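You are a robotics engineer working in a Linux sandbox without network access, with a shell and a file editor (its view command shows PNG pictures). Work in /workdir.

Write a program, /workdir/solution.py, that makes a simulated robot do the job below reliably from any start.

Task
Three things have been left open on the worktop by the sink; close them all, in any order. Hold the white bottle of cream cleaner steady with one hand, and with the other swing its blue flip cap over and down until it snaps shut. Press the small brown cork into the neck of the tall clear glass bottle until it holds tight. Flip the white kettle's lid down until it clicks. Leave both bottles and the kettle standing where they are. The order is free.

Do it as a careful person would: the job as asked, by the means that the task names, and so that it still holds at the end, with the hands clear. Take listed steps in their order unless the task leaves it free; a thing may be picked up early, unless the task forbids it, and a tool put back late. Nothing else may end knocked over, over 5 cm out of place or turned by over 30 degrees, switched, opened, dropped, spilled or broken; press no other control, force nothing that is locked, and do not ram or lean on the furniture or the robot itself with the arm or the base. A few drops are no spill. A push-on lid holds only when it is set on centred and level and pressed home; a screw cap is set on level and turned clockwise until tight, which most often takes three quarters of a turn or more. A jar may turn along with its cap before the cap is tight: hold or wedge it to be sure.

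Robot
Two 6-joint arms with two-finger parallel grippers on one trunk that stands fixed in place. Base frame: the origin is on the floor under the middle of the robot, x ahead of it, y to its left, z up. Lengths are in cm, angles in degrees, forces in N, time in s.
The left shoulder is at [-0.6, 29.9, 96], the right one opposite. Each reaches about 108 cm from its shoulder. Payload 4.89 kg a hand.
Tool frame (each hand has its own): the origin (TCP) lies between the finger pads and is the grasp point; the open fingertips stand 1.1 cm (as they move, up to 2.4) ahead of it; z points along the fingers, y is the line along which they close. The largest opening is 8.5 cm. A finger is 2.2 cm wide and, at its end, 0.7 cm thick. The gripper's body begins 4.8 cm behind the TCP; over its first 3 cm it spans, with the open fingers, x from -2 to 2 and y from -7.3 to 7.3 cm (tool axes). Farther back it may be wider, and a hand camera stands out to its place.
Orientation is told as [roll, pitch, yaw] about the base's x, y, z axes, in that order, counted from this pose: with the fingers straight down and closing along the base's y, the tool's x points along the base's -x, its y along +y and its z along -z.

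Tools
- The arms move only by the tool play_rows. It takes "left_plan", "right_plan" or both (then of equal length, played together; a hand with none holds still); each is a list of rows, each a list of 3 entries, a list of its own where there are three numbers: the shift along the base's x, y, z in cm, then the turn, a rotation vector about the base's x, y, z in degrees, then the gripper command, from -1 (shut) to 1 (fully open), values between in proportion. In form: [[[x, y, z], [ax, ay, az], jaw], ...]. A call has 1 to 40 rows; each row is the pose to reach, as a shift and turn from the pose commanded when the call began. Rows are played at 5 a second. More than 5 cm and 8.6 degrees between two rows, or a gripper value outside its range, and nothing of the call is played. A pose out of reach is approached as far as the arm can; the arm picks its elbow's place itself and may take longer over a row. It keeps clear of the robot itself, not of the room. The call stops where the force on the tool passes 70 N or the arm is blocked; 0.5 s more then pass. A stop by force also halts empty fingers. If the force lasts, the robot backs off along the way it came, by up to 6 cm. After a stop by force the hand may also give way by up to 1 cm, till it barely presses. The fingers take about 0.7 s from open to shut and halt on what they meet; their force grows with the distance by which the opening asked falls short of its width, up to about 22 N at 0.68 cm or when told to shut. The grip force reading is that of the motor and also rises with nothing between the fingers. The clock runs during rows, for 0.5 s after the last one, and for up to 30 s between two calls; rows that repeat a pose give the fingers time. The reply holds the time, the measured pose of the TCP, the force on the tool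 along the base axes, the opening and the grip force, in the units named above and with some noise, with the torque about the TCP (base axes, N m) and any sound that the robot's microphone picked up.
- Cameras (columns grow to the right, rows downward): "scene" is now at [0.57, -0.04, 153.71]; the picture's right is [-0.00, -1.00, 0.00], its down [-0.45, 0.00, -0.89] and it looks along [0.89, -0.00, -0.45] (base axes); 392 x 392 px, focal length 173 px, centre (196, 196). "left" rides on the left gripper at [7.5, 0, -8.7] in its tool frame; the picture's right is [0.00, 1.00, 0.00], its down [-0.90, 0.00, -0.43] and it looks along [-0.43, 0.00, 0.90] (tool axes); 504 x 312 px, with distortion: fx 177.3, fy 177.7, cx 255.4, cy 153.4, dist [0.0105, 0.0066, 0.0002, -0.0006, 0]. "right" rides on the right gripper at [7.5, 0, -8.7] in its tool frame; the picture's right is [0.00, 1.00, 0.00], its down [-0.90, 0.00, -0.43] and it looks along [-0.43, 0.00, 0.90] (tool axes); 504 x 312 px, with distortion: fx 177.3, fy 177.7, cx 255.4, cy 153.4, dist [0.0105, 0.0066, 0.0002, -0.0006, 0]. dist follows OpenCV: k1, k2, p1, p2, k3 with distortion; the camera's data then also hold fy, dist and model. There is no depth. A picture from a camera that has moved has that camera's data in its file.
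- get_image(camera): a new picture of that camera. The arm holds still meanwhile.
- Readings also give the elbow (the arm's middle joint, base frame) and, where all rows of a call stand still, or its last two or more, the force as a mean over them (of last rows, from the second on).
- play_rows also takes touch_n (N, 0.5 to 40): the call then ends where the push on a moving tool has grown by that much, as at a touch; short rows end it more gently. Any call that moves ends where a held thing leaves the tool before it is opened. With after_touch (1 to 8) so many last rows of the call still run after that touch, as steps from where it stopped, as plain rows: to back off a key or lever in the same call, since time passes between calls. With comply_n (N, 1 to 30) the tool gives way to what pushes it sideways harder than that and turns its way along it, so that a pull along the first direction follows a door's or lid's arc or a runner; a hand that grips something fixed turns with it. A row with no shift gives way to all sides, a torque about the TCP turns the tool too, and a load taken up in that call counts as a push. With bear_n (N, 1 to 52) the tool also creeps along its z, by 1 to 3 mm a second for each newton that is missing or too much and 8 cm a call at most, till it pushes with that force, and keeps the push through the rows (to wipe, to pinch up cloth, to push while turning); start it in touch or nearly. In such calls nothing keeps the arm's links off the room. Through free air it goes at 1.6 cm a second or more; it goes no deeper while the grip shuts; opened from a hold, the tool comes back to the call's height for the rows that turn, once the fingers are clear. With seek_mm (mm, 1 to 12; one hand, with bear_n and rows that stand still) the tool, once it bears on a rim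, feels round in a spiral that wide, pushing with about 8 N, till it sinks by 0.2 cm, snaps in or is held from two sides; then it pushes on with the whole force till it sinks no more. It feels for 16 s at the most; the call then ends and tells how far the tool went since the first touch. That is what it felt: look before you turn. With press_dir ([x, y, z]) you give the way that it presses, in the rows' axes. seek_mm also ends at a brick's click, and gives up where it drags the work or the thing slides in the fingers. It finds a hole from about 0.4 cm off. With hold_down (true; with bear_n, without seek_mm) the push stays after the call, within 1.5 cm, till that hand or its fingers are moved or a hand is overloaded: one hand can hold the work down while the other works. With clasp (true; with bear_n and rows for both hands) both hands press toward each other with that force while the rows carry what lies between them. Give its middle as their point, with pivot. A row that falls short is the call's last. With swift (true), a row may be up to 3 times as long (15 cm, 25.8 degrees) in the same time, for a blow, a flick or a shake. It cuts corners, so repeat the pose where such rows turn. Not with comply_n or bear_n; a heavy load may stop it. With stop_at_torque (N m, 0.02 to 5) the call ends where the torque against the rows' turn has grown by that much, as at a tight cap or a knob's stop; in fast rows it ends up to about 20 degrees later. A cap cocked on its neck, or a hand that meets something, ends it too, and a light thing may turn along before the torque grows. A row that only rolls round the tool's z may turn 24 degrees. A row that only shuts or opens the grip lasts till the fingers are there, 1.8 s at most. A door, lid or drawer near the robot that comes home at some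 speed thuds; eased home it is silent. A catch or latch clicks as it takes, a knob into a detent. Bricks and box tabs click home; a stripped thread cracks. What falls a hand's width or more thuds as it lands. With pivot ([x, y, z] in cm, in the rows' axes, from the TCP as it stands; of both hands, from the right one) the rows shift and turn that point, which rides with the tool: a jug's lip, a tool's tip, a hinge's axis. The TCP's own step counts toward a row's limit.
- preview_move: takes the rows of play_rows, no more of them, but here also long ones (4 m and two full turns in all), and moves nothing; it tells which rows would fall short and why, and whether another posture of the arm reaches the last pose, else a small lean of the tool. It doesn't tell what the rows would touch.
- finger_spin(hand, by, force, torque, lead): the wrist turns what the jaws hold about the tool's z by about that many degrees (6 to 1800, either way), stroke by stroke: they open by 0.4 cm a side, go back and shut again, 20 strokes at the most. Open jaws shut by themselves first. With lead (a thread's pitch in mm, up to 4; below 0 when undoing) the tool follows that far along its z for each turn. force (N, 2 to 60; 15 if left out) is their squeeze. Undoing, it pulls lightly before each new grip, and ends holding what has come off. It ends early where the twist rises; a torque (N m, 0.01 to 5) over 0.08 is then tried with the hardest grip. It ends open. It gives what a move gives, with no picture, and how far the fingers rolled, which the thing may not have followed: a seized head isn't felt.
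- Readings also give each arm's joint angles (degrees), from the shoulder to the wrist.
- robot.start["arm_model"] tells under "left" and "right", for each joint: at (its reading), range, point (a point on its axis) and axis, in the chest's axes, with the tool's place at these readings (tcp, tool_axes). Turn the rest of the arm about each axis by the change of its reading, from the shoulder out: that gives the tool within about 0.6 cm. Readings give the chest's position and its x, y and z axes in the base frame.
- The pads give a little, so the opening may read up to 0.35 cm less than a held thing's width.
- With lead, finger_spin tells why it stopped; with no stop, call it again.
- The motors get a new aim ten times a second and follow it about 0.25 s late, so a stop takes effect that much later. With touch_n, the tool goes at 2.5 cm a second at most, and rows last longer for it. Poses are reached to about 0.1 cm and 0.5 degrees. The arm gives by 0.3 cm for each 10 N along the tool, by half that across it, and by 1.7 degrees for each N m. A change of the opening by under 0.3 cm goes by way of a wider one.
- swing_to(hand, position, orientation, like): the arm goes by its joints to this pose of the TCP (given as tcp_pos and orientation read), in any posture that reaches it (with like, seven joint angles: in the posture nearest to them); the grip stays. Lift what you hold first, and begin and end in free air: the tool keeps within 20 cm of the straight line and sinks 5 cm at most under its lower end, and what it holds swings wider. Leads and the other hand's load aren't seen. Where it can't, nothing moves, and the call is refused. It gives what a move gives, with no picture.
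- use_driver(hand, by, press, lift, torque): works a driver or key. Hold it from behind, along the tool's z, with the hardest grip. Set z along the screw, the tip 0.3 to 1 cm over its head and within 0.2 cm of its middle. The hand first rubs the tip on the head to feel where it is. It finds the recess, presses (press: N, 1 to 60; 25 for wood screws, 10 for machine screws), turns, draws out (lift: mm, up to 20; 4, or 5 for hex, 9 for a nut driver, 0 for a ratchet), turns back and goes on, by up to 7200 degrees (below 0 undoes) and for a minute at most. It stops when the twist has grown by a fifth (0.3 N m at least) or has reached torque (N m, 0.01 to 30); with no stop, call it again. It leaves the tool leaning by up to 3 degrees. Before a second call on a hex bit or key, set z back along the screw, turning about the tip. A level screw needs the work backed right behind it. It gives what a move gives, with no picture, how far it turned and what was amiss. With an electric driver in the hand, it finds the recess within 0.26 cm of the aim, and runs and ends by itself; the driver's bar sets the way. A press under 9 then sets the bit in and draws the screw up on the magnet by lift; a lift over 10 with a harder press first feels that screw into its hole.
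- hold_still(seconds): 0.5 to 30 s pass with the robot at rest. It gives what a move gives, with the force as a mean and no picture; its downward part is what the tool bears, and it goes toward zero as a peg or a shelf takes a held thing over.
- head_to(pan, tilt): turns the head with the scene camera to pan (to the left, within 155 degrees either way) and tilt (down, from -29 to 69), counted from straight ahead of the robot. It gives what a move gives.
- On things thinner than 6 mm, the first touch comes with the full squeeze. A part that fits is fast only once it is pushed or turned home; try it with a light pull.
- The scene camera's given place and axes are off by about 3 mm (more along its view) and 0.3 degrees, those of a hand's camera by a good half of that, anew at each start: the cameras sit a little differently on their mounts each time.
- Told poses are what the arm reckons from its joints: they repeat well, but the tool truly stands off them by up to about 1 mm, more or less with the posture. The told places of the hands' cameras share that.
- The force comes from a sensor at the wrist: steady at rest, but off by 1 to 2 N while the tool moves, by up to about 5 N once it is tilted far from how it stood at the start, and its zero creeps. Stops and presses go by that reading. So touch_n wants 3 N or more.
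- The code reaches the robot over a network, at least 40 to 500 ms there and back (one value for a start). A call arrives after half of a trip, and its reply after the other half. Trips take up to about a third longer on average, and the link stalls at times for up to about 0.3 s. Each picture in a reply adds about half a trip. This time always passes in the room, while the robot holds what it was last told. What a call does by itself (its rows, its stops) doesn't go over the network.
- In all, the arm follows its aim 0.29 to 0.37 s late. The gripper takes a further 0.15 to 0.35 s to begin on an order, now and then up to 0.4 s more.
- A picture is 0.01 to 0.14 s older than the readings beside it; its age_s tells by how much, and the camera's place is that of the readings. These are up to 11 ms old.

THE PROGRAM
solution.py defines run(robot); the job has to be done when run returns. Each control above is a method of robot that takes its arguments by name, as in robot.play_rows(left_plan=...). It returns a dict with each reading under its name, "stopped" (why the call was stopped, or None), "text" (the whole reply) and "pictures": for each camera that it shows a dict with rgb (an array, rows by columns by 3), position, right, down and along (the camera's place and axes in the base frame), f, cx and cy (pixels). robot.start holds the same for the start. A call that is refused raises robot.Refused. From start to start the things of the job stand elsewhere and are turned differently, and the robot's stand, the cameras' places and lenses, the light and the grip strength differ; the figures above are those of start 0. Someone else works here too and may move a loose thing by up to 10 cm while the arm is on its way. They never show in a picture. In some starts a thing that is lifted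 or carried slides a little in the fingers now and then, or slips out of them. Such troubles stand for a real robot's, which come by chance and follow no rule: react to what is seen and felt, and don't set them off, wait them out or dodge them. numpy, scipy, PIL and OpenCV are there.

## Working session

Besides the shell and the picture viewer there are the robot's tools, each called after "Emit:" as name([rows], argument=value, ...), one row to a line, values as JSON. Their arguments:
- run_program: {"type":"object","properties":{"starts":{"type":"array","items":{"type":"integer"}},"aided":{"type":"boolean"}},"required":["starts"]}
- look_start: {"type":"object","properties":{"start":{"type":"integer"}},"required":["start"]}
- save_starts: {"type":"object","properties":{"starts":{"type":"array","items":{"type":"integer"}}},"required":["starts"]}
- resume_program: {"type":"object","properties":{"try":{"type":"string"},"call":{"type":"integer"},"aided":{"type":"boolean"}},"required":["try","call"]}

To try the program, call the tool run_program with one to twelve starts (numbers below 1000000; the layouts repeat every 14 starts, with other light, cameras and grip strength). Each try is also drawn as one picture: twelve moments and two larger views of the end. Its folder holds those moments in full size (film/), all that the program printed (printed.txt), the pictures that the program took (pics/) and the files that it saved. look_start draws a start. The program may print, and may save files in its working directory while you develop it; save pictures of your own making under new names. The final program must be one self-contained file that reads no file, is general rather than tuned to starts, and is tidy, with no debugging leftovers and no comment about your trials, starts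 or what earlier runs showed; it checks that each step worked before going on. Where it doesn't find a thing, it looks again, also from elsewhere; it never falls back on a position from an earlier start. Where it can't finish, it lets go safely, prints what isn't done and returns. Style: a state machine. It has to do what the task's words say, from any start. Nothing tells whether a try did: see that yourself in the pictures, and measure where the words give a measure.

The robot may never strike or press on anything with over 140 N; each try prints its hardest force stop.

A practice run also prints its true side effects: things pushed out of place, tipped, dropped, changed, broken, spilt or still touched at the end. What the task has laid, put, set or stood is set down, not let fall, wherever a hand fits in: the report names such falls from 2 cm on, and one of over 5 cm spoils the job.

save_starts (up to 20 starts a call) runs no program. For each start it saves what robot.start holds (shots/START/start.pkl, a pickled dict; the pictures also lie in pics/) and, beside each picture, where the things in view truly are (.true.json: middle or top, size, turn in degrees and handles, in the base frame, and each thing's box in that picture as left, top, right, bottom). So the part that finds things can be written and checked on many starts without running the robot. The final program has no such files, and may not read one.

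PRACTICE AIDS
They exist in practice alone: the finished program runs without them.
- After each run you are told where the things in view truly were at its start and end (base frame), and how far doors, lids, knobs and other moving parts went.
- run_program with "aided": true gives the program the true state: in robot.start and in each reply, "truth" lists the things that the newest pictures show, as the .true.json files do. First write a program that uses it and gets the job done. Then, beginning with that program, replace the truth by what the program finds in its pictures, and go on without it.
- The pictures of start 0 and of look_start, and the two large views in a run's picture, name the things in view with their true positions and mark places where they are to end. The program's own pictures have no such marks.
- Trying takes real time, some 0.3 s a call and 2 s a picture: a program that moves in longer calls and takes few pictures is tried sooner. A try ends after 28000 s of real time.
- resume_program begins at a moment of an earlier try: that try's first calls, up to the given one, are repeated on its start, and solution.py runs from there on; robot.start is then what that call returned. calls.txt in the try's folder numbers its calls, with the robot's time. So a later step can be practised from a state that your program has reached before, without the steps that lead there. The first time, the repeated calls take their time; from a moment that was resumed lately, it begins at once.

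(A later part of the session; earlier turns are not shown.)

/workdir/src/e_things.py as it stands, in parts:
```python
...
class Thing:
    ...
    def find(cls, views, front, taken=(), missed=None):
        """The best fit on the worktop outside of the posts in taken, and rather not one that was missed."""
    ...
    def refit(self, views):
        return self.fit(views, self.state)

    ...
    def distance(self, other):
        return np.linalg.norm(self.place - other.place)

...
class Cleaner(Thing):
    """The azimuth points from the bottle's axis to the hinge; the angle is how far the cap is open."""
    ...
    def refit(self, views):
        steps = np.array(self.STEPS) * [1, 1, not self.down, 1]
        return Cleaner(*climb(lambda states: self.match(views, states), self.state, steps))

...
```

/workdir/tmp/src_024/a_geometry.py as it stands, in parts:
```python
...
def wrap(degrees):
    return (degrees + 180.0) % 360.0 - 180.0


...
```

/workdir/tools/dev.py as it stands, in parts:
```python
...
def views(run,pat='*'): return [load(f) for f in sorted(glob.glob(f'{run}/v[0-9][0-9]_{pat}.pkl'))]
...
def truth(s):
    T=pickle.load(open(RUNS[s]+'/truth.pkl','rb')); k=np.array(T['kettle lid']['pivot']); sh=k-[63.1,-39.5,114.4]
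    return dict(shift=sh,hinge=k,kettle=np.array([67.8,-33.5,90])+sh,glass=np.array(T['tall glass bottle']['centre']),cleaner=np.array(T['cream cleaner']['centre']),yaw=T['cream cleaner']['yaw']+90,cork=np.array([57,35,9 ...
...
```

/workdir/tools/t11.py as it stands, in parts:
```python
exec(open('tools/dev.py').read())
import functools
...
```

```bash
cd /workdir; for s in 2 5 11; do echo == $s; grep -E "press_lid.*(touch|bear)|take_stock|refit Cleaner|snap_cap.*(touch|bear)|hold_cleaner . n3 " runs/028_start$s/log.txt | sed 's/Cork\[.*//;s/Kettle.*Cleaner/Cleaner/;s/GlassB.*//' | cut -c1-135 | head -24; done
```

```text
== 2
   take_stock front 47.8 Cleaner[ 63.75 -10.21  50.5  151.  ] 0.54 
   refit Cleaner [ 63.7  -10.21  48.   150.5 ] 0.75 d0.05
  46.9 press_lid r n25 {'touch_n': 4.0} [73.26, -37.42, 119.54] err [ 0.04 -0.03  1.49] F [-0.4 -0.4  0.6] gap 0.0 25.1  stopped in row
  49.1 press_lid r n7 {'bear_n': 14.0} [73.23, -37.41, 119.51] err [-0.03  0.01 -0.03] F [ 1.07 -0.37 12.47] gap 0.0 24.5  
   refit Cleaner [ 63.9  -10.38  45.   154.5 ] 0.71 d0.23
   refit Cleaner [ 63.9  -10.18  48.   151.  ] 0.54 d0.20
  71.3 hold_cleaner l n3  [62.78, -9.26, 99.99] err [ 0.01 -0.01 -0.01] F [ 2.53  1.47 -0.51] gap 4.56 34.6  
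  88.2 snap_cap r n8 {'touch_n': 4.0} [63.82, -9.52, 113.98] err [ 0.02 -0.02  0.81] F [1.  0.2 1.9] gap 0.0 27.8 click stopped in row 
  90.3 snap_cap r n7 {'bear_n': 11.9} [63.82, -9.48, 113.87] err [ 0.    0.04 -0.11] F [ 0.54 -0.31  9.86] gap 0.0 28.2  
   take_stock front 47.8 Cleaner[ 63.73 -10.48 154.5   67.5 ] 0.48 
   refit Cleaner [ 63.83 -10.58 204.5   45.5 ] 0.77 d0.14
   refit Cleaner [ 63.6   -9.65 204.5   35.  ] 0.27 d0.95
   refit Cleaner [ 63.65 -10.43 204.5  -11.  ] 0.63 d0.23
   refit Cleaner [ 63.65 -10.43 204.5  -11.  ] 0.63 d0.23
   take_stock front 47.8 Cleaner[ 63.65 -10.43 204.5  -11.  ] 0.63 
   refit Cleaner [ 63.93 -10.5  204.5  -27.5 ] 0.83 d0.29
   refit Cleaner [ 63.45  -9.63 204.5  -34.5 ] 0.50 d1.00
 200.8 hold_cleaner l n3  [62.81, -8.14, 102.99] err [-0.04 -0.   -0.01] F [ 0.7   0.65 -0.52] gap 4.8 34.0  
 216.5 snap_cap r n8 {'touch_n': 4.0} [63.37, -10.68, 114.11] err [-0.02  0.07  0.94] F [0.1 0.1 0.1] gap 0.0 24.9  stopped in row 7 (r
 218.7 snap_cap r n7 {'bear_n': 11.0} [63.33, -10.68, 114.09] err [-0.04  0.   -0.02] F [ 0.28 -0.3  10.25] gap 0.0 24.9  
   refit Cleaner [ 64.07 -10.57 204.5  -11.  ] 0.64 d0.18
   refit Cleaner [ 64.07 -10.57 204.5  -11.  ] 0.64 d0.18
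   take_stock front 47.8 Cleaner[ 64.07 -10.57 204.5  -11.  ] 0.64 
== 5
   take_stock front 48.5 Cleaner[ 53.   23.2 175.  149.5] 0.65 
  49.3 press_lid r n25 {'touch_n': 4.0} [74.03, -27.02, 119.5] err [-0.01  0.    1.45] F [0.3 0.8 0.6] gap 0.0 21.0  stopped in row 21 
  51.5 press_lid r n7 {'bear_n': 14.0} [74.0, -27.01, 119.48] err [-0.03  0.01 -0.02] F [ 1.35  0.2  13.35] gap 0.0 21.0  
   refit Cleaner [ 53.15  23.23 176.   153.5 ] 0.81 d0.15
   refit Cleaner [ 53.12  23.2  172.   146.  ] 0.41 d0.04
  77.2 hold_cleaner r n3  [52.94, 21.65, 99.99] err [-0.1   0.02 -0.01] F [-5.1  -0.52  3.02] gap 4.56 30.9  
  92.4 snap_cap l n8 {'touch_n': 4.0} [52.53, 23.27, 114.16] err [ 0.04 -0.    0.99] F [-0.1 -0.9  0.3] gap 0.0 21.3 click stopped in r
  94.6 snap_cap l n7 {'bear_n': 11.8} [52.5, 23.27, 114.14] err [-0.03  0.   -0.02] F [-0.35 -0.59 11.26] gap 0.0 21.3  
   refit Cleaner [ 53.23  23.21 176.    -7.5 ] 0.72 d0.18
   refit Cleaner [ 53.23  23.21 176.    -7.5 ] 0.72 d0.18
   take_stock front 48.5 Cleaner[ 53.23  23.21 176.    -7.5 ] 0.72 
   refit Cleaner [ 53.23  23.26 176.     6.  ] 0.91 d0.05
   refit Cleaner [ 53.43  23.38 176.    -2.  ] 0.23 d0.24
   refit Cleaner [ 53.1   23.26 176.    -1.5 ] 0.67 d0.12
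   refit Cleaner [ 53.1   23.26 176.    -1.5 ] 0.67 d0.12
   take_stock front 48.5 Cleaner[ 53.1   23.26 176.    -1.5 ] 0.67 
   refit Cleaner [ 53.2   23.26 176.     8.5 ] 0.91 d0.10
   refit Cleaner [ 53.4   23.46 176.    -1.  ] 0.20 d0.28
   refit Cleaner [ 53.18  23.26 176.    -5.  ] 0.72 d0.02
   refit Cleaner [ 53.18  23.26 176.    -5.  ] 0.72 d0.02
   take_stock front 48.5 Cleaner[ 53.18  23.26 176.    -5.  ] 0.72 
   refit Cleaner [ 53.15  23.28 176.     0.5 ] 0.85 d0.04
   refit Cleaner [ 53.23  23.23 176.    -7.5 ] 0.73 d0.06
   refit Cleaner [ 53.23  23.23 176.    -7.5 ] 0.73 d0.06
== 11
   take_stock front 43.0 Cleaner[ 67.38  -1.6  274.5  143.5 ] 0.62 
  50.3 press_lid r n25 {'touch_n': 4.0} [68.53, -31.98, 119.5] err [0.04 0.1  1.45] F [-0.2  0.   0.6] gap 0.0 30.9  stopped in row 21 
  52.6 press_lid r n7 {'bear_n': 14.0} [68.52, -31.97, 119.48] err [-0.01  0.01 -0.02] F [ 0.06 -0.46 12.91] gap 0.0 30.6  
   refit Cleaner [ 67.42  -1.45 276.5  151.5 ] 0.77 d0.16
   refit Cleaner [ 67.12  -1.5  278.5  146.  ] 0.50 d0.30
  73.0 hold_cleaner r n3  [65.82, -1.62, 100.02] err [-0.02  0.01  0.02] F [3.54 3.72 2.35] gap 4.56 41.1  
  91.3 snap_cap l n8 {'touch_n': 4.0} [67.42, -1.41, 113.88] err [-0.06 -0.01  0.82] F [ 0.3 -1.2  1.1] gap 0.0 23.9 click stopped in r
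  93.5 snap_cap l n7 {'bear_n': 12.1} [67.42, -1.4, 113.8] err [ 0.    0.01 -0.08] F [ 0.66 -1.04 10.32] gap 0.0 23.9  
   take_stock front 42.8 Cleaner[ 67.56  -1.65 176.5   73.5 ] 0.45 
   refit Cleaner [ 67.46  -1.35 217.5   42.  ] 0.77 d0.32
   refit Cleaner [ 67.43  -1.18 217.5   33.5 ] 0.30 d0.18
 154.7 hold_cleaner l n3  [65.87, 0.73, 103.01] err [-0.01  0.02  0.01] F [-0.68 -1.74  2.42] gap 0.0 30.6  
   refit Cleaner [ 70.01  -2.83 217.5   -1.5 ] 0.64 d2.95
   take_stock front 42.8 Cleaner[ 70.    -2.83 163.    -1.  ] 0.64 
   refit Cleaner [ 70.28  -2.88 163.    -6.  ] 0.76 d0.28
   refit Cleaner [ 70.03  -2.88 163.    -1.5 ] 0.62 d0.25
   refit Cleaner [ 70.03  -2.88 163.    -1.5 ] 0.62 d0.25
   take_stock front 43.0 Cleaner[ 70.03  -2.88 163.    -1.5 ] 0.62 
   refit Cleaner [ 70.05  -2.88 163.    -2.5 ] 0.64 d0.02
   refit Cleaner [ 70.05  -2.88 163.    -2.5 ] 0.64 d0.02
   take_stock front 43.0 Cleaner[ 70.05  -2.88 163.    -2.5 ] 0.64 
   refit Cleaner [ 70.33  -2.85 163.    -5.  ] 0.76 d0.28
   refit Cleaner [ 69.98  -2.85 163.    -1.5 ] 0.64 d0.35
   refit Cleaner [ 69.98  -2.85 163.    -1.5 ] 0.64 d0.35
```

```bash
cd /workdir && cat > tmp/q.py <<'E'
exec(open('tools/dev.py').read())
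np.set_printoptions(precision=2,suppress=True,linewidth=200)
def show(r,i,V):
    s=int(r.split('start')[1])%14; T=truth(s)
    c=Cleaner.find(V,45+T['shift'][0]); low=Cleaner([*T['cleaner'][:2],T['yaw'],0],1); l=low.refit(V)
    print(r[5:],i,'found az%+.0f ang%.0f %.2f'%(wrap(c.state[2]-T['yaw']),c.state[3],c.score),'| lowered ang%.0f d%.1f %.2f'%(l.state[3],l.distance(low),l.score))
for r in sorted(glob.glob('runs/024_start*')+glob.glob('runs/018_start*')): show(r,0,views(r,'survey')[:5])
for r,I in (('runs/028_start2',(1,2)),('runs/028_start5',(1,2,3)),('runs/028_start11',(1,))):
    A=views(r,'survey')
    for i in I: show(r,i,A[5*i:5*i+5])
E
python tmp/q.py
```

```text
018_start100 0 found az-2 ang154 0.66 | lowered ang-42 d0.2 0.63
018_start101 0 found az+0 ang144 0.65 | lowered ang-39 d0.1 0.70
018_start102 0 found az+2 ang142 0.64 | lowered ang-16 d0.2 0.67
018_start103 0 found az+2 ang146 0.57 | lowered ang-34 d0.3 0.62
024_start114 0 found az+1 ang151 0.65 | lowered ang-42 d0.4 0.63
024_start115 0 found az+0 ang147 0.60 | lowered ang-44 d0.2 0.64
024_start116 0 found az+0 ang146 0.58 | lowered ang-38 d0.2 0.65
024_start117 0 found az+0 ang146 0.47 | lowered ang-38 d0.3 0.50
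024_start118 0 found az+0 ang152 0.76 | lowered ang-48 d0.2 0.75
024_start119 0 found az-0 ang150 0.60 | lowered ang-52 d0.4 0.54
024_start120 0 found az+0 ang148 0.70 | lowered ang-53 d0.1 0.80
024_start121 0 found az-1 ang146 0.57 | lowered ang-34 d0.3 0.51
024_start122 0 found az-2 ang145 0.65 | lowered ang-35 d0.2 0.64
024_start123 0 found az+0 ang145 0.45 | lowered ang-38 d0.5 0.44
024_start124 0 found az+0 ang148 0.66 | lowered ang-40 d0.2 0.64
024_start125 0 found az+0 ang146 0.62 | lowered ang-44 d0.3 0.60
028_start2 1 found az+116 ang-2 0.59 | lowered ang-12 d0.6 0.63
028_start2 2 found az+132 ang-2 0.59 | lowered ang-10 d0.6 0.63
028_start5 1 found az+39 ang-2 0.71 | lowered ang-8 d0.4 0.72
028_start5 2 found az-65 ang0 0.67 | lowered ang-2 d0.3 0.67
028_start5 3 found az+11 ang-2 0.72 | lowered ang-5 d0.4 0.72
028_start11 1 found az-100 ang74 0.45 | lowered ang-4 d0.4 0.67
```

```bash
cd /workdir && cat build.sh && wc -l src/*.py && cat src/a_geometry.py src/b_arm.py
```

```text
#!/bin/sh
# build.sh [extra files]: solution.py = src + extras (dev recorder, experiments)
cd /workdir; cat src/[a-z]_*.py "$@" > solution.py; python -m py_compile solution.py && python -m pyflakes solution.py 2>/dev/null | head
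   98 src/a_geometry.py
  160 src/b_arm.py
  222 src/c_body.py
  157 src/d_vision.py
  303 src/e_things.py
  278 src/f_plans.py
  430 src/g_job.py
 1648 total
"""Close the cream cleaner's flip cap, cork the glass bottle and shut the kettle's lid.

Lengths are in cm and forces in N, in the robot's base frame.  Things are found by fitting
their known shapes to the camera pictures; every arm path is checked against a model of the
room before it is played.  The job itself is the state machine at the end of the file.
"""
import heapq
from collections import namedtuple
from itertools import islice, permutations, product

import cv2
import numpy as np
from scipy import ndimage, optimize
from scipy.spatial.transform import Rotation

# ---------------------------------------------------------------------------------------------
# Geometry
# ---------------------------------------------------------------------------------------------

WORKTOP = 90.0                      # height of the worktop
SKYLINE = WORKTOP + 38.5            # nothing on the worktop is taller than this
UP = np.array([0.0, 0.0, 1.0])
FINGERS_DOWN = np.diag([-1.0, 1.0, -1.0])
CAMERA_IN_TOOL = np.array([7.5, 0.0, -8.7])
FULL_GAP = 8.5

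Pose = namedtuple("Pose", "p R")


def unit(v):
    return v / np.linalg.norm(v, axis=-1, keepdims=True)


def heading(azimuth):
    """The level unit vector(s) at this azimuth (degrees)."""
    a = np.radians(azimuth)
    return np.stack([np.cos(a), np.sin(a), np.zeros_like(a)], -1)


def azimuth_of(v):
    return np.degrees(np.arctan2(v[1], v[0]))


def wrap(degrees):
    return (degrees + 180.0) % 360.0 - 180.0


def above(xy, height):
    """The point(s) at this height over the worktop."""
    xy = np.asarray(xy, float)
    return np.concatenate([xy[..., :2], np.full(xy.shape[:-1] + (1,), WORKTOP + height)], -1)


def attitude(azimuth, tilt, roll=0.0):
    """Tool axes with the fingers leaning by tilt from straight down toward azimuth.

    With roll 0 the hand camera is on the under side, with roll 180 on the upper side.
    """
    lean = Rotation.from_euler("ZY", [azimuth, -tilt], degrees=True).as_matrix()
    return lean @ FINGERS_DOWN @ Rotation.from_euler("z", roll, degrees=True).as_matrix()


def turn_between(a, b):
    """The rotation vector (degrees) that takes the axes a to the axes b."""
    return Rotation.from_matrix(b @ np.swapaxes(a, -1, -2)).as_rotvec(degrees=True)


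def interpolate(poses, step, turn_step):
    """Positions and axes along the straight lines through the poses, without the first pose."""
    places, axes = [], []
    for a, b in zip(poses, poses[1:]):
        turn = np.zeros(3) if a.R is b.R else turn_between(a.R, b.R)
        count = max(1, int(np.ceil(max(np.linalg.norm(b.p - a.p) / step,
                                       np.linalg.norm(turn) / turn_step))))
        share = np.arange(1, count + 1)[:, None] / count
        places.append(a.p + share * (b.p - a.p))
        axes.append(Rotation.from_rotvec(share * turn, degrees=True).as_matrix() @ a.R)
    return np.concatenate(places), np.concatenate(axes)


def tip_ahead(gap):
    """How far the fingertips stand ahead of the TCP at this opening."""
    return 2.4 - 1.3 * (gap / FULL_GAP) ** 2.5


def leaning(azimuth, forward, sideways, roll):
    """Tool axes with the fingers leaning from straight down toward azimuth and to the left of it."""
    aside = Rotation.from_rotvec(sideways * heading(azimuth), degrees=True).as_matrix()
    return aside @ attitude(azimuth, forward, roll)


def leading_edge(axes, push):
    """From the TCP to the lower edge of the shut fingertips that leads in the level direction push."""
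    corners = np.array(list(product((-1.1, 1.1), (-0.7, 0.7), tip_ahead(0.0) - np.array([0.0, 1.0])))) @ axes.T
    lowest = corners[corners[:, 2] < corners[:, 2].min() + 0.25].mean(0)
    return lowest + push * ((corners @ push).max() - lowest @ push)


# ---------------------------------------------------------------------------------------------
# Models of the arms and of the room
# ---------------------------------------------------------------------------------------------

Balls = namedtuple("Balls", "centres radii")
Post = namedtuple("Post", "x y radius bottom top")
FINGER_BALLS = 12                   # the first balls of an arm are its finger pads


def hand_balls(gap):
    """Balls (x, y, z, radius in the tool frame) that fill the hand, its camera and the wrist."""
    tip, pad = tip_ahead(gap), gap / 2 + 0.35
    balls = [(x, side * pad, tip - back, 0.65)
             for side in (1, -1) for x in (0.55, -0.55) for back in (0.5, 1.7, 3.0)]
    for side in (1, -1):
        balls += [(0, side * (pad + 0.7), tip - 4.8, 1.6), (0, side * (3.2 + gap / 4), -6.3, 2.1),
                  (0, side * (3.0 + gap / 6), -8.8, 2.1)]
    balls += [(0, 0, -7.0, 2.3), (7.9, 0, -10.3, 3.0), (4.8, 0, -12.0, 2.2)]
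    balls += [(0, 0, -z, 4.0) for z in (9.8, 12.5, 15.0, 18.0, 21.0)] + [(0, 0, -25.5, 4.8)]
    return np.array(balls)


class Arm:
    """Kinematics of one arm (the right one mirrors the left).  Joint values are in radians."""

    LIMITS = np.radians([[-150, -75, 14, 12, 25, -168], [150, 100, 150, 240, 143, 168]])

    def __init__(self, side, model, chest):
        self.mirror = np.array([1.0, 1.0 if side == "left" else -1.0, 1.0])
        point = np.array(model["point"]) + chest
        across = np.array(model["axis"][1])
        link = point[4] - point[3]
        self.base = point[0] * self.mirror
        self.upper = np.linalg.norm(np.cross(point[3] - point[1], across))
        self.fore = np.linalg.norm(np.cross(link, across))
        self.offset = abs((point[5] - point[0]) @ across)
        knuckle, tool = np.array(model["axis"][5]), np.array(model["axis"][6])
        self.knuckle = abs((point[6] - point[5]) @ knuckle)
        self.hand = abs((np.array(model["tcp"]) + chest - point[5]) @ tool)

    def _reflect(self, axes):
        return axes * self.mirror[:, None] * self.mirror

    def inverse(self, places, axes):
        """Joint values for tool poses, with the elbow up; NaN where a pose is out of reach."""
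        axes = self._reflect(axes)
        tool_x, tool_z = axes[..., 0], axes[..., 2]
        wrist = places * self.mirror - self.hand * tool_z - self.base
        with np.errstate(invalid="ignore", divide="ignore"):
            pan = (-np.arcsin(self.offset / np.hypot(wrist[..., 0], wrist[..., 1]))
                   - np.arctan2(wrist[..., 1], wrist[..., 0]))
            out = heading(-np.degrees(pan))
            across = np.cross(UP, out)
            swing = np.arcsin(np.sum(tool_z * across, -1))
            link = unit(np.cross(tool_z, across))
            reach = np.sum((wrist - self.knuckle * link) * out, -1)
            rise = wrist[..., 2] - self.knuckle * link[..., 2]
            elbow = np.arccos((reach ** 2 + rise ** 2 - self.upper ** 2 - self.fore ** 2)
                              / (2 * self.upper * self.fore))
            lift = np.arctan2(reach, rise) - np.arctan2(self.fore * np.sin(elbow),
                                                        self.upper + self.fore * np.cos(elbow))
            bend = lift + elbow + np.pi / 2 - np.arctan2(np.sum(link * out, -1), link[..., 2])
            roll = np.arctan2(np.sum(tool_x * np.cross(tool_z, link), -1), -np.sum(tool_x * link, -1))
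        return np.stack([pan, lift, elbow, bend, swing + np.pi / 2, roll], -1)

    def allows(self, joints):
        """Whether these joint values are all within the arm's comfortable range."""
        return np.all((joints >= self.LIMITS[0]) & (joints <= self.LIMITS[1]), -1)

    def _skeleton(self, joints):
        pan, lift, elbow, bend, swing, roll = (joints[..., i, None] for i in range(6))
        out = heading(-np.degrees(pan[..., 0]))
        across = np.cross(UP, out)

        def leaning(angle):
            return np.sin(angle) * out + np.cos(angle) * UP

        link = leaning(lift + elbow - bend + np.pi / 2)
        middle = self.base + self.upper * leaning(lift)
        wrist = middle + self.fore * leaning(lift + elbow)
        tool_z = np.sin(swing) * np.cross(across, link) - np.cos(swing) * across
        tool_x = np.sin(roll) * np.cross(tool_z, link) - np.cos(roll) * link
        place = wrist - self.offset * across + self.knuckle * link + self.hand * tool_z
        return across, link, middle, wrist, place, np.stack([tool_x, np.cross(tool_z, tool_x), tool_z], -1)

    def forward(self, joints):
        place, axes = self._skeleton(joints)[-2:]
        return place * self.mirror, self._reflect(axes)

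    def balls(self, joints, gap):
        """Balls that fill the whole arm at these joint values."""
        across, link, middle, wrist, place, axes = self._skeleton(joints)
        hand = hand_balls(gap)
        centres = [place[..., None, :] + hand[:, :3] @ np.swapaxes(axes, -1, -2)]
        radii = [hand[:, 3]]
        aside = self.offset * across
        for a, b, radius, count in ((wrist - aside - 2 * link, wrist - aside + self.knuckle * link, 4.6, 4),
                                    (wrist + 2 * across, wrist - aside, 4.6, 5),
                                    (middle, wrist, 4.9, 9),
                                    (middle, middle - 1.2 * aside, 6.4, 4),
                                    (self.base - aside, middle - aside, 6.0, 8)):
            centres.append(a[..., None, :] + np.linspace(0, 1, count)[:, None] * (b - a)[..., None, :])
            radii.append(np.full(count, radius))
        return Balls(np.concatenate(centres, -2) * self.mirror, np.concatenate(radii))


def distance_to_posts(points, posts):
    """Distance from each point to the nearest of some upright cylinders."""
    if not posts:
        return np.full(points.shape[:-1], np.inf)
    x, y, radius, bottom, top = np.array(posts).T
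    level = np.hypot(points[..., 0, None] - x, points[..., 1, None] - y) - radius
    rise = np.maximum(points[..., 2, None] - top, bottom - points[..., 2, None])
    outside = np.hypot(np.maximum(level, 0), np.maximum(rise, 0))
    return (outside + np.minimum(np.maximum(level, rise), 0)).min(-1)


def distance_to_step(points, front, top):
    """Distance from each point to the block that lies beyond x = front and under z = top."""
    ahead, rise = front - points[..., 0], points[..., 2] - top
    return np.hypot(np.maximum(ahead, 0), np.maximum(rise, 0)) + np.minimum(np.maximum(ahead, rise), 0)


def distance_between(a, b):
    """Least distance between two sets of balls, for each posture of the first."""
    squares = np.sum(a.centres ** 2, -1)[..., None] + np.sum(b.centres ** 2, -1) - 2 * a.centres @ b.centres.T
    return ((np.sqrt(np.maximum(squares, 0)) - b.radii).min(-1) - a.radii).min(-1)


class Room:
    """The worktop with the clutter along its back, the wall and the robot's own mast."""

    MAST = [Post(-4.0, 0.0, 10.0, 0.0, 165.0)]

    def __init__(self, front):
        self.front = front

    def clearance(self, balls, posts, fingers_near=()):
        """Least distance of the arm from the room and from the posts, for each posture.

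        The finger pads need only half the room.  They may come near the worktop, and they may
        touch the posts in fingers_near.
        """
        points = balls.centres
        free = np.minimum.reduce([distance_to_step(points, self.front + 36.0, WORKTOP + 20.5),
                                  distance_to_step(points, self.front + 48.0, np.inf),
                                  distance_to_posts(points, list(posts) + self.MAST)])
        handled = np.minimum(distance_to_posts(points, list(fingers_near)),
                             distance_to_step(points, self.front, WORKTOP))
        handled[..., :FINGER_BALLS] = np.inf
        clear = np.minimum(free, handled) - balls.radii
        clear[..., :FINGER_BALLS] *= 2.0
        return clear.min(-1)

    def headroom(self, balls):
        """Least distance of the arm from the space in which anything on the worktop may stand."""
        over = (distance_to_step(balls.centres, self.front, SKYLINE) - balls.radii).min(-1)
        return np.minimum(over, self.clearance(balls, []))
```

```bash
cd /workdir && cat src/c_body.py src/d_vision.py
```

```text
# ---------------------------------------------------------------------------------------------
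# The robot: pictures, readings and checked moves
# ---------------------------------------------------------------------------------------------

SIDES = ("left", "right")
OTHER = {"left": "right", "right": "left"}


class Setback(Exception):
    """A step did not go as planned; the state machine recovers and tries again."""


class View:
    """One picture with its camera's geometry and the pixels that the robot does not cover."""

    def __init__(self, picture, robot_balls):
        self.rgb = picture["rgb"].astype(np.float32)
        self.origin = np.array(picture["position"], float)
        u, _, vt = np.linalg.svd(np.array([picture["right"], picture["down"], picture["along"]], float))
        self.axes = u @ vt
        self.focal = np.array([picture["f"], picture.get("fy", picture["f"])])
        self.centre = np.array([picture["cx"], picture["cy"]])
        self.dist = np.array(picture.get("dist", np.zeros(5)), float)
        self.free = self._uncovered(robot_balls)
        self.layers = {}

    def _uncovered(self, balls):
        rows, columns = self.rgb.shape[:2]
        rays = self.rays(np.stack(np.meshgrid(np.arange(0, columns, 2), np.arange(0, rows, 2)), -1))
        covered = np.zeros(rays.shape[:2], bool)
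        for offset, radius in zip(balls.centres - self.origin, balls.radii):
            reach = offset @ offset - radius ** 2
            if reach > 4.0 ** 2:
                covered |= rays @ offset > np.sqrt(reach)
        free = cv2.resize((~covered).astype(np.uint8), (columns, rows), interpolation=cv2.INTER_NEAREST)
        return cv2.erode(free, np.ones((5, 5), np.uint8), borderValue=0).astype(np.float32)

    def project(self, points):
        """Pixels (column, row) of points; those behind the camera land far outside the picture."""
        local = (points - self.origin) @ self.axes.T
        depth = np.maximum(local[..., 2], 1e-3)
        x, y = np.clip(local[..., 0] / depth, -9, 9), np.clip(local[..., 1] / depth, -9, 9)
        k1, k2, p1, p2, k3 = self.dist
        r2 = x * x + y * y
        gain = 1 + r2 * (k1 + r2 * (k2 + r2 * k3))
        bent = np.stack([x * gain + 2 * p1 * x * y + p2 * (r2 + 2 * x * x),
                         y * gain + 2 * p2 * x * y + p1 * (r2 + 2 * y * y)], -1)
        return bent * self.focal + self.centre

    def rays(self, pixels):
        matrix = np.diag([*self.focal, 1.0])
        matrix[:2, 2] = self.centre
        flat = cv2.undistortPoints(np.array(pixels, float).reshape(-1, 1, 2), matrix, self.dist)
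        flat = flat.reshape(np.shape(pixels))
        return unit(np.concatenate([flat, np.ones(flat.shape[:-1] + (1,))], -1) @ self.axes)

    def layer(self, function):
        """A map computed from this picture, kept for later use."""
        if function not in self.layers:
            self.layers[function] = function(self.rgb).astype(np.float32)
        return self.layers[function]


class Body:
    """Both arms, the head and the cameras, with the latest readings and the sounds heard."""

    STEP, TURN_STEP = 4.0, 7.5      # longest row in free air

    def __init__(self, robot):
        self.robot = robot
        self.reply = robot.start
        chest = np.array(robot.start["chest position"])
        self.arm = {side: Arm(side, robot.start["arm_model"][side], chest) for side in SIDES}
        self.aim = {side: self.pose(side) for side in SIDES}
        self.jaw = {side: self.gap(side) for side in SIDES}
        self.room = Room(front=35.0)
        self.sounds = []

    # Readings

    def pose(self, side):
        turn = Rotation.from_euler("xyz", self.reply[side + "_orientation"], degrees=True)
        return Pose(np.array(self.reply[side + "_tcp_pos"], float), turn.as_matrix() @ FINGERS_DOWN)

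    def tip_height(self, side):
        """How far the shut fingertips are over the worktop."""
        place, axes = self.pose(side)
        return (place + leading_edge(axes, np.zeros(3)))[2] - WORKTOP

    def joints(self, side):
        return self.arm[side].inverse(*self.pose(side))

    def gap(self, side):
        return self.reply[side + "_opening"]

    def force(self, side):
        return np.array(self.reply.get(side + "_mean force", self.reply[side + "_ft_force"]), float)

    def balls(self, side):
        return self.arm[side].balls(np.radians(np.delete(self.reply[side + "_joint angles"], 2)), self.gap(side))

    def listen(self):
        """All that was heard since the last time of asking."""
        heard, self.sounds = " ".join(self.sounds), []
        return heard

    def _note(self, reply):
        if reply.get("heard"):
            self.sounds.append(str(reply["heard"]))
        return reply

    # Pictures

    def look(self, camera):
        picture = self._note(self.robot.get_image(camera=camera))["pictures"][camera]
        return View(picture, Balls(*map(np.concatenate, zip(*map(self.balls, SIDES)))))

    def face(self, point):
        """Turn the head toward a point and take a picture."""
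        offset = point - self.robot.start["pictures"]["scene"]["position"]
        tilt = np.degrees(np.arctan2(-offset[2], np.hypot(*offset[:2])))
        self.reply = self._note(self.robot.head_to(pan=float(azimuth_of(offset)), tilt=float(tilt)))
        return self.look("scene")

    # Moves

    def _play(self, side, places, axes, **options):
        """Play poses as rows; tell whether the call was stopped."""
        aim = self.aim[side]
        jaw = float(np.clip(2 * self.jaw[side] / FULL_GAP - 1, -1, 1))
        rows = [[shift.tolist(), turn.tolist(), jaw]
                for shift, turn in zip(places - aim.p, turn_between(aim.R, axes))]
        self.reply = self._note(self.robot.play_rows(**{side + "_plan": rows}, **options))
        now, last = self.pose(side), Pose(places[-1], axes[-1])
        self.aim[side] = Pose(last.p if np.linalg.norm(now.p - last.p) < 0.15 else now.p,
                              last.R if np.linalg.norm(turn_between(now.R, last.R)) < 0.8 else now.R)
        return bool(self.reply["stopped"])

    def _play_all(self, side, places, axes, **options):
        for first in range(0, len(places), 22):
            if self._play(side, places[first:first + 22], axes[first:first + 22], **options):
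                raise Setback(f"the {side} hand was stopped on its way")
        if np.linalg.norm(self.pose(side).p - places[-1]) > 1.0:
            raise Setback(f"the {side} hand fell short of its aim")

    def follow(self, side, poses, step=STEP, **options):
        """Move the hand along straight lines through the poses."""
        self._play_all(side, *interpolate([self.aim[side], *poses], step, self.TURN_STEP), **options)

    def shifted(self, side, shift):
        return Pose(self.aim[side].p + shift, self.aim[side].R)

    def feel(self, side, shift, force, step=0.2):
        """Move the hand slowly by shift; tell whether it met something on the way."""
        places, axes = interpolate([self.aim[side], self.shifted(side, shift)],
                                   max(step, np.linalg.norm(shift) / 39), self.TURN_STEP)
        return self._play(side, places, axes, touch_n=force)

    def stay(self, side, rows, shift=0.0, **options):
        """Rest for some rows, after a small shift if one is given."""
        aim = self.shifted(side, shift)
        self._play(side, np.array([aim.p] * rows), np.array([aim.R] * rows), **options)

    def press_down(self, side, force, rows=7):
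        self.stay(side, rows, bear_n=force, press_dir=[0, 0, -1])

    def grip(self, side, gap):
        """Ask for this opening of the fingers and tell the one that they reach."""
        self.jaw[side] = gap
        self.stay(side, 3)
        return self.gap(side)

    def settle(self, side, place):
        """Bring the hand's measured position as near to a place as the arm can."""
        for _ in range(3):
            error = place - self.pose(side).p
            if np.linalg.norm(error) < 0.05:
                break
            self.follow(side, [self.shifted(side, error)], step=1.5)

    def route(self, side, start, end, other):
        """Joint values that lead from start to end over everything on the worktop, or None."""
        arm = self.arm[side]

        def margin(joints):
            balls = arm.balls(joints, FULL_GAP)
            return np.minimum(self.room.headroom(balls), distance_between(balls, other) - 3.0)

        def drawn_in(joints):
            return np.array([joints[0], *np.radians([-15.0, 62.0]),
                             joints[3] + np.radians(47.0) - joints[1] - joints[2], *joints[4:]])

        least = min(1.0, margin(start), margin(end)) - 0.6
        for vias in ([], [drawn_in((start + end) / 2)], [drawn_in(end)], [drawn_in(start), drawn_in(end)]):
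            corners = [start, *vias, end]
            path = np.concatenate([[start]] + [np.linspace(a, b, 30)[1:] for a, b in zip(corners, corners[1:])])
            if margin(path).min() >= least:
                return path
        return None

    def travel(self, side, goal):
        """Swing the hand by its joints to the goal, over everything on the worktop."""
        arm = self.arm[side]
        path = self.route(side, self.joints(side), arm.inverse(*goal), self.balls(OTHER[side]))
        if path is None:
            raise Setback(f"there is no free way for the {side} arm")
        places, axes = arm.forward(path)
        effort = np.cumsum([0, *np.maximum(
            np.linalg.norm(np.diff(places, axis=0), axis=1) / self.STEP,
            np.linalg.norm(turn_between(axes[:-1], axes[1:]), axis=1) / self.TURN_STEP)])
        marks = np.linspace(0, effort[-1], int(effort[-1]) + 2)[1:]
        self._play_all(side, *arm.forward(np.stack([np.interp(marks, effort, q) for q in path.T], -1)))

    def rest(self, side):
        """The hand's resting pose, out of the other arm's way."""
        return Pose(np.array([34.0, 52.0, SKYLINE + 12.0]) * self.arm[side].mirror, FINGERS_DOWN)

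    def park(self, side):
        if np.linalg.norm(self.pose(side).p - self.rest(side).p) > 1.0:
            self.travel(side, self.rest(side))


# ---------------------------------------------------------------------------------------------
# Matching shapes to pictures
# ---------------------------------------------------------------------------------------------

Solid = namedtuple("Solid", "centres axis radii")       # the convex hull of parallel rings
Outline = namedtuple("Outline", "pixels normals lengths")


def lathe(origin, axis, profile):
    """The solid turned about an axis from (distance along it, radius) pairs."""
    along, radii = np.array(profile, float).T
    axis = np.broadcast_to(axis, np.broadcast_shapes(np.shape(origin), np.shape(axis)))
    return Solid(origin[..., None, :] + along[:, None] * axis[..., None, :], axis, radii)


def outline(view, solid, corners=20, split=3):
    """Points along the solid's silhouette in a picture, with their outward normals."""
    centres = solid.centres - view.origin
    ray = unit(centres.mean(-2))
    first = unit(np.cross(view.axes[1], ray))
    angles = np.linspace(0, 2 * np.pi, corners, endpoint=False)[:, None]
    outward = np.cos(angles) * first[..., None, :] + np.sin(angles) * np.cross(ray, first)[..., None, :]
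    axis = solid.axis[..., None, :]
    spokes = unit(outward - np.sum(outward * axis, -1, keepdims=True) * axis + 1e-9)
    points = centres[..., None, :, :] + solid.radii[:, None] * spokes[..., None, :]
    extent = (np.einsum("...kmi,...ki->...km", points, outward)
              / np.maximum(np.einsum("...kmi,...i->...km", points, ray), 1e-3))
    hull = np.take_along_axis(points, extent.argmax(-1)[..., None, None], -2)[..., 0, :]
    start = view.project(hull + view.origin)
    side = np.roll(start, -1, -2) - start
    length = np.linalg.norm(side, axis=-1) + 1e-9
    normal = side[..., ::-1] * [1, -1] / length[..., None]
    shares = (np.arange(split)[:, None] + 0.5) / split
    pixels = start[..., None, :] + shares * side[..., None, :]
    return Outline(pixels.reshape(*length.shape[:-1], -1, 2), np.repeat(normal, split, -2),
                   np.repeat(length, split, -1))


def joint_outline(view, solids, split):
    """The silhouette of solids that are joined; points that lie inside of it get no length."""
    lines = [outline(view, solid, split=split) for solid in solids]
    lengths = [line.lengths for line in lines]
    for (i, line), (_, cover) in permutations(enumerate(lines), 2):
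        beyond = (line.pixels @ np.swapaxes(cover.normals, -1, -2)
                  - np.sum(cover.pixels * cover.normals, -1)[..., None, :])
        lengths[i] = lengths[i] * np.clip(beyond.max(-1) + 0.5, 0, 1)
    return Outline(np.concatenate([line.pixels for line in lines], -2),
                   np.concatenate([line.normals for line in lines], -2), np.concatenate(lengths, -1))


def sample(image, pixels):
    """Values of an image at these pixels; zero outside of it."""
    flat = pixels.reshape(-1, 2)
    grid = np.zeros((-(-len(flat) // 256) * 256, 2), np.float32)
    grid[:len(flat)] = np.clip(flat, -1e3, 1e4)
    values = cv2.remap(image, grid.reshape(-1, 256, 2), None, cv2.INTER_LINEAR)
    return values.reshape(len(grid), -1)[:len(flat)].reshape(pixels.shape[:-1] + image.shape[2:])


def balanced(rgb):
    """The picture with its bright parts, mostly white worktop, scaled to a neutral 1."""
    pixels = rgb[::4, ::4].reshape(-1, 3)
    level = pixels.sum(1)
    low, high = np.percentile(level, [65, 92])
    return rgb / (pixels[(level >= low) & (level <= high)].mean(0) + 1.0)


def lightness(rgb):
    return np.log(cv2.GaussianBlur(balanced(rgb).mean(-1), (0, 0), 0.6) + 0.08)


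def blueness(rgb):
    red, green, blue = cv2.split(cv2.GaussianBlur(balanced(rgb), (0, 0), 0.6))
    rest = (red + green) / 2
    return np.clip(((blue - rest) / (blue + rest + 0.12) - 0.08) / 0.3, 0, 1)


def warmth(rgb):
    """About 0 on the worktop and in its shadows, up to 1 on what is brown or beige."""
    red, _, blue = cv2.split(cv2.GaussianBlur(balanced(rgb), (0, 0), 0.8))
    return np.tanh((red - blue) / (red + blue + 0.15) / 0.1)


def edge_field(rgb):
    """Strength and direction of edges of either sign, as a vector at twice their angle."""
    smooth = cv2.GaussianBlur(np.log(balanced(rgb) + 0.1), (0, 0), 0.8)
    dx, dy = (cv2.Sobel(smooth, cv2.CV_32F, *order, scale=1 / 8) for order in ((1, 0), (0, 1)))
    field = np.dstack([(dx * dx - dy * dy).mean(-1), (2 * dx * dy).mean(-1)])
    return cv2.GaussianBlur(field / ((dx * dx + dy * dy).mean(-1) + 0.02 ** 2)[..., None], (0, 0), 0.8)


def on_edge(view, line):
    """How well the picture's edges run along the outline at each of its points, from -1 to 1."""
    field = sample(view.layer(edge_field), line.pixels)
    x, y = line.normals[..., 0], line.normals[..., 1]
    return field[..., 0] * (x * x - y * y) + field[..., 1] * 2 * x * y


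def step_across(view, line, layer, reach=1.3):
    """How much higher a layer is just inside the outline than just outside, at each of its points."""
    image = view.layer(layer)
    return sample(image, line.pixels - reach * line.normals) - sample(image, line.pixels + reach * line.normals)


def agreement(views, solids, evidence, split=2):
    """The mean of some evidence along those parts of the solids' outline that are in sight."""
    total = seen = 0.0
    for view in views:
        line = joint_outline(view, solids, split)
        weights = sample(view.free, line.pixels) * line.lengths / line.lengths.sum(-1, keepdims=True)
        total = total + np.sum(weights * evidence(view, line), -1)
        seen = seen + weights.sum(-1)
    return total / np.maximum(seen, 0.7 * len(views))


def roundness(view, centres, low, high):
    """How strongly the picture's edges form level circles about these centres, with radii from low to high."""
    rings = np.linspace(low, high, 12)[:, None, None] * heading(np.arange(0.0, 360.0, 7.5))
    steps = np.diff(sample(view.layer(lightness), view.project(centres[..., None, None, :] + rings)), axis=-2)
    return np.sum(np.tanh(steps / 0.05).mean(-1) ** 2, -1)


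def value_at(view, layer, points):
    """A layer's values at these points, NaN where they are out of sight."""
    pixels = view.project(points)
    return np.where(sample(view.free, pixels) > 0.9, sample(view.layer(layer), pixels), np.nan)


def middle_of(values, default):
    """The median over the first axis of the values that are known."""
    return np.ma.filled(np.ma.median(np.ma.masked_invalid(values), axis=0), default)


def lattice(*ranges):
    return np.stack(np.meshgrid(*(np.arange(*r) for r in ranges), indexing="ij"), -1)


def peaks(places, scores, count):
    """The places of the highest local maxima of scores on a lattice."""
    summit = scores == ndimage.maximum_filter(scores, 5)
    return places[summit][np.argsort(-scores[summit])[:count]]


def climb(score, start, steps, rounds=5):
    """Raise a score, which takes many guesses at once, by ever finer lattice searches."""
    best, steps = np.array(start, float), np.array(steps, float)
    moves = np.array(list(product(*((0, -1, 1) if step else (0,) for step in steps))))
    for _ in range(rounds):
        for _ in range(4):
            values = score(best + moves * steps)
            best = best + moves[values.argmax()] * steps
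            if values.argmax() == 0:
                break
        steps = steps / 2
    return best, float(values.max())
```

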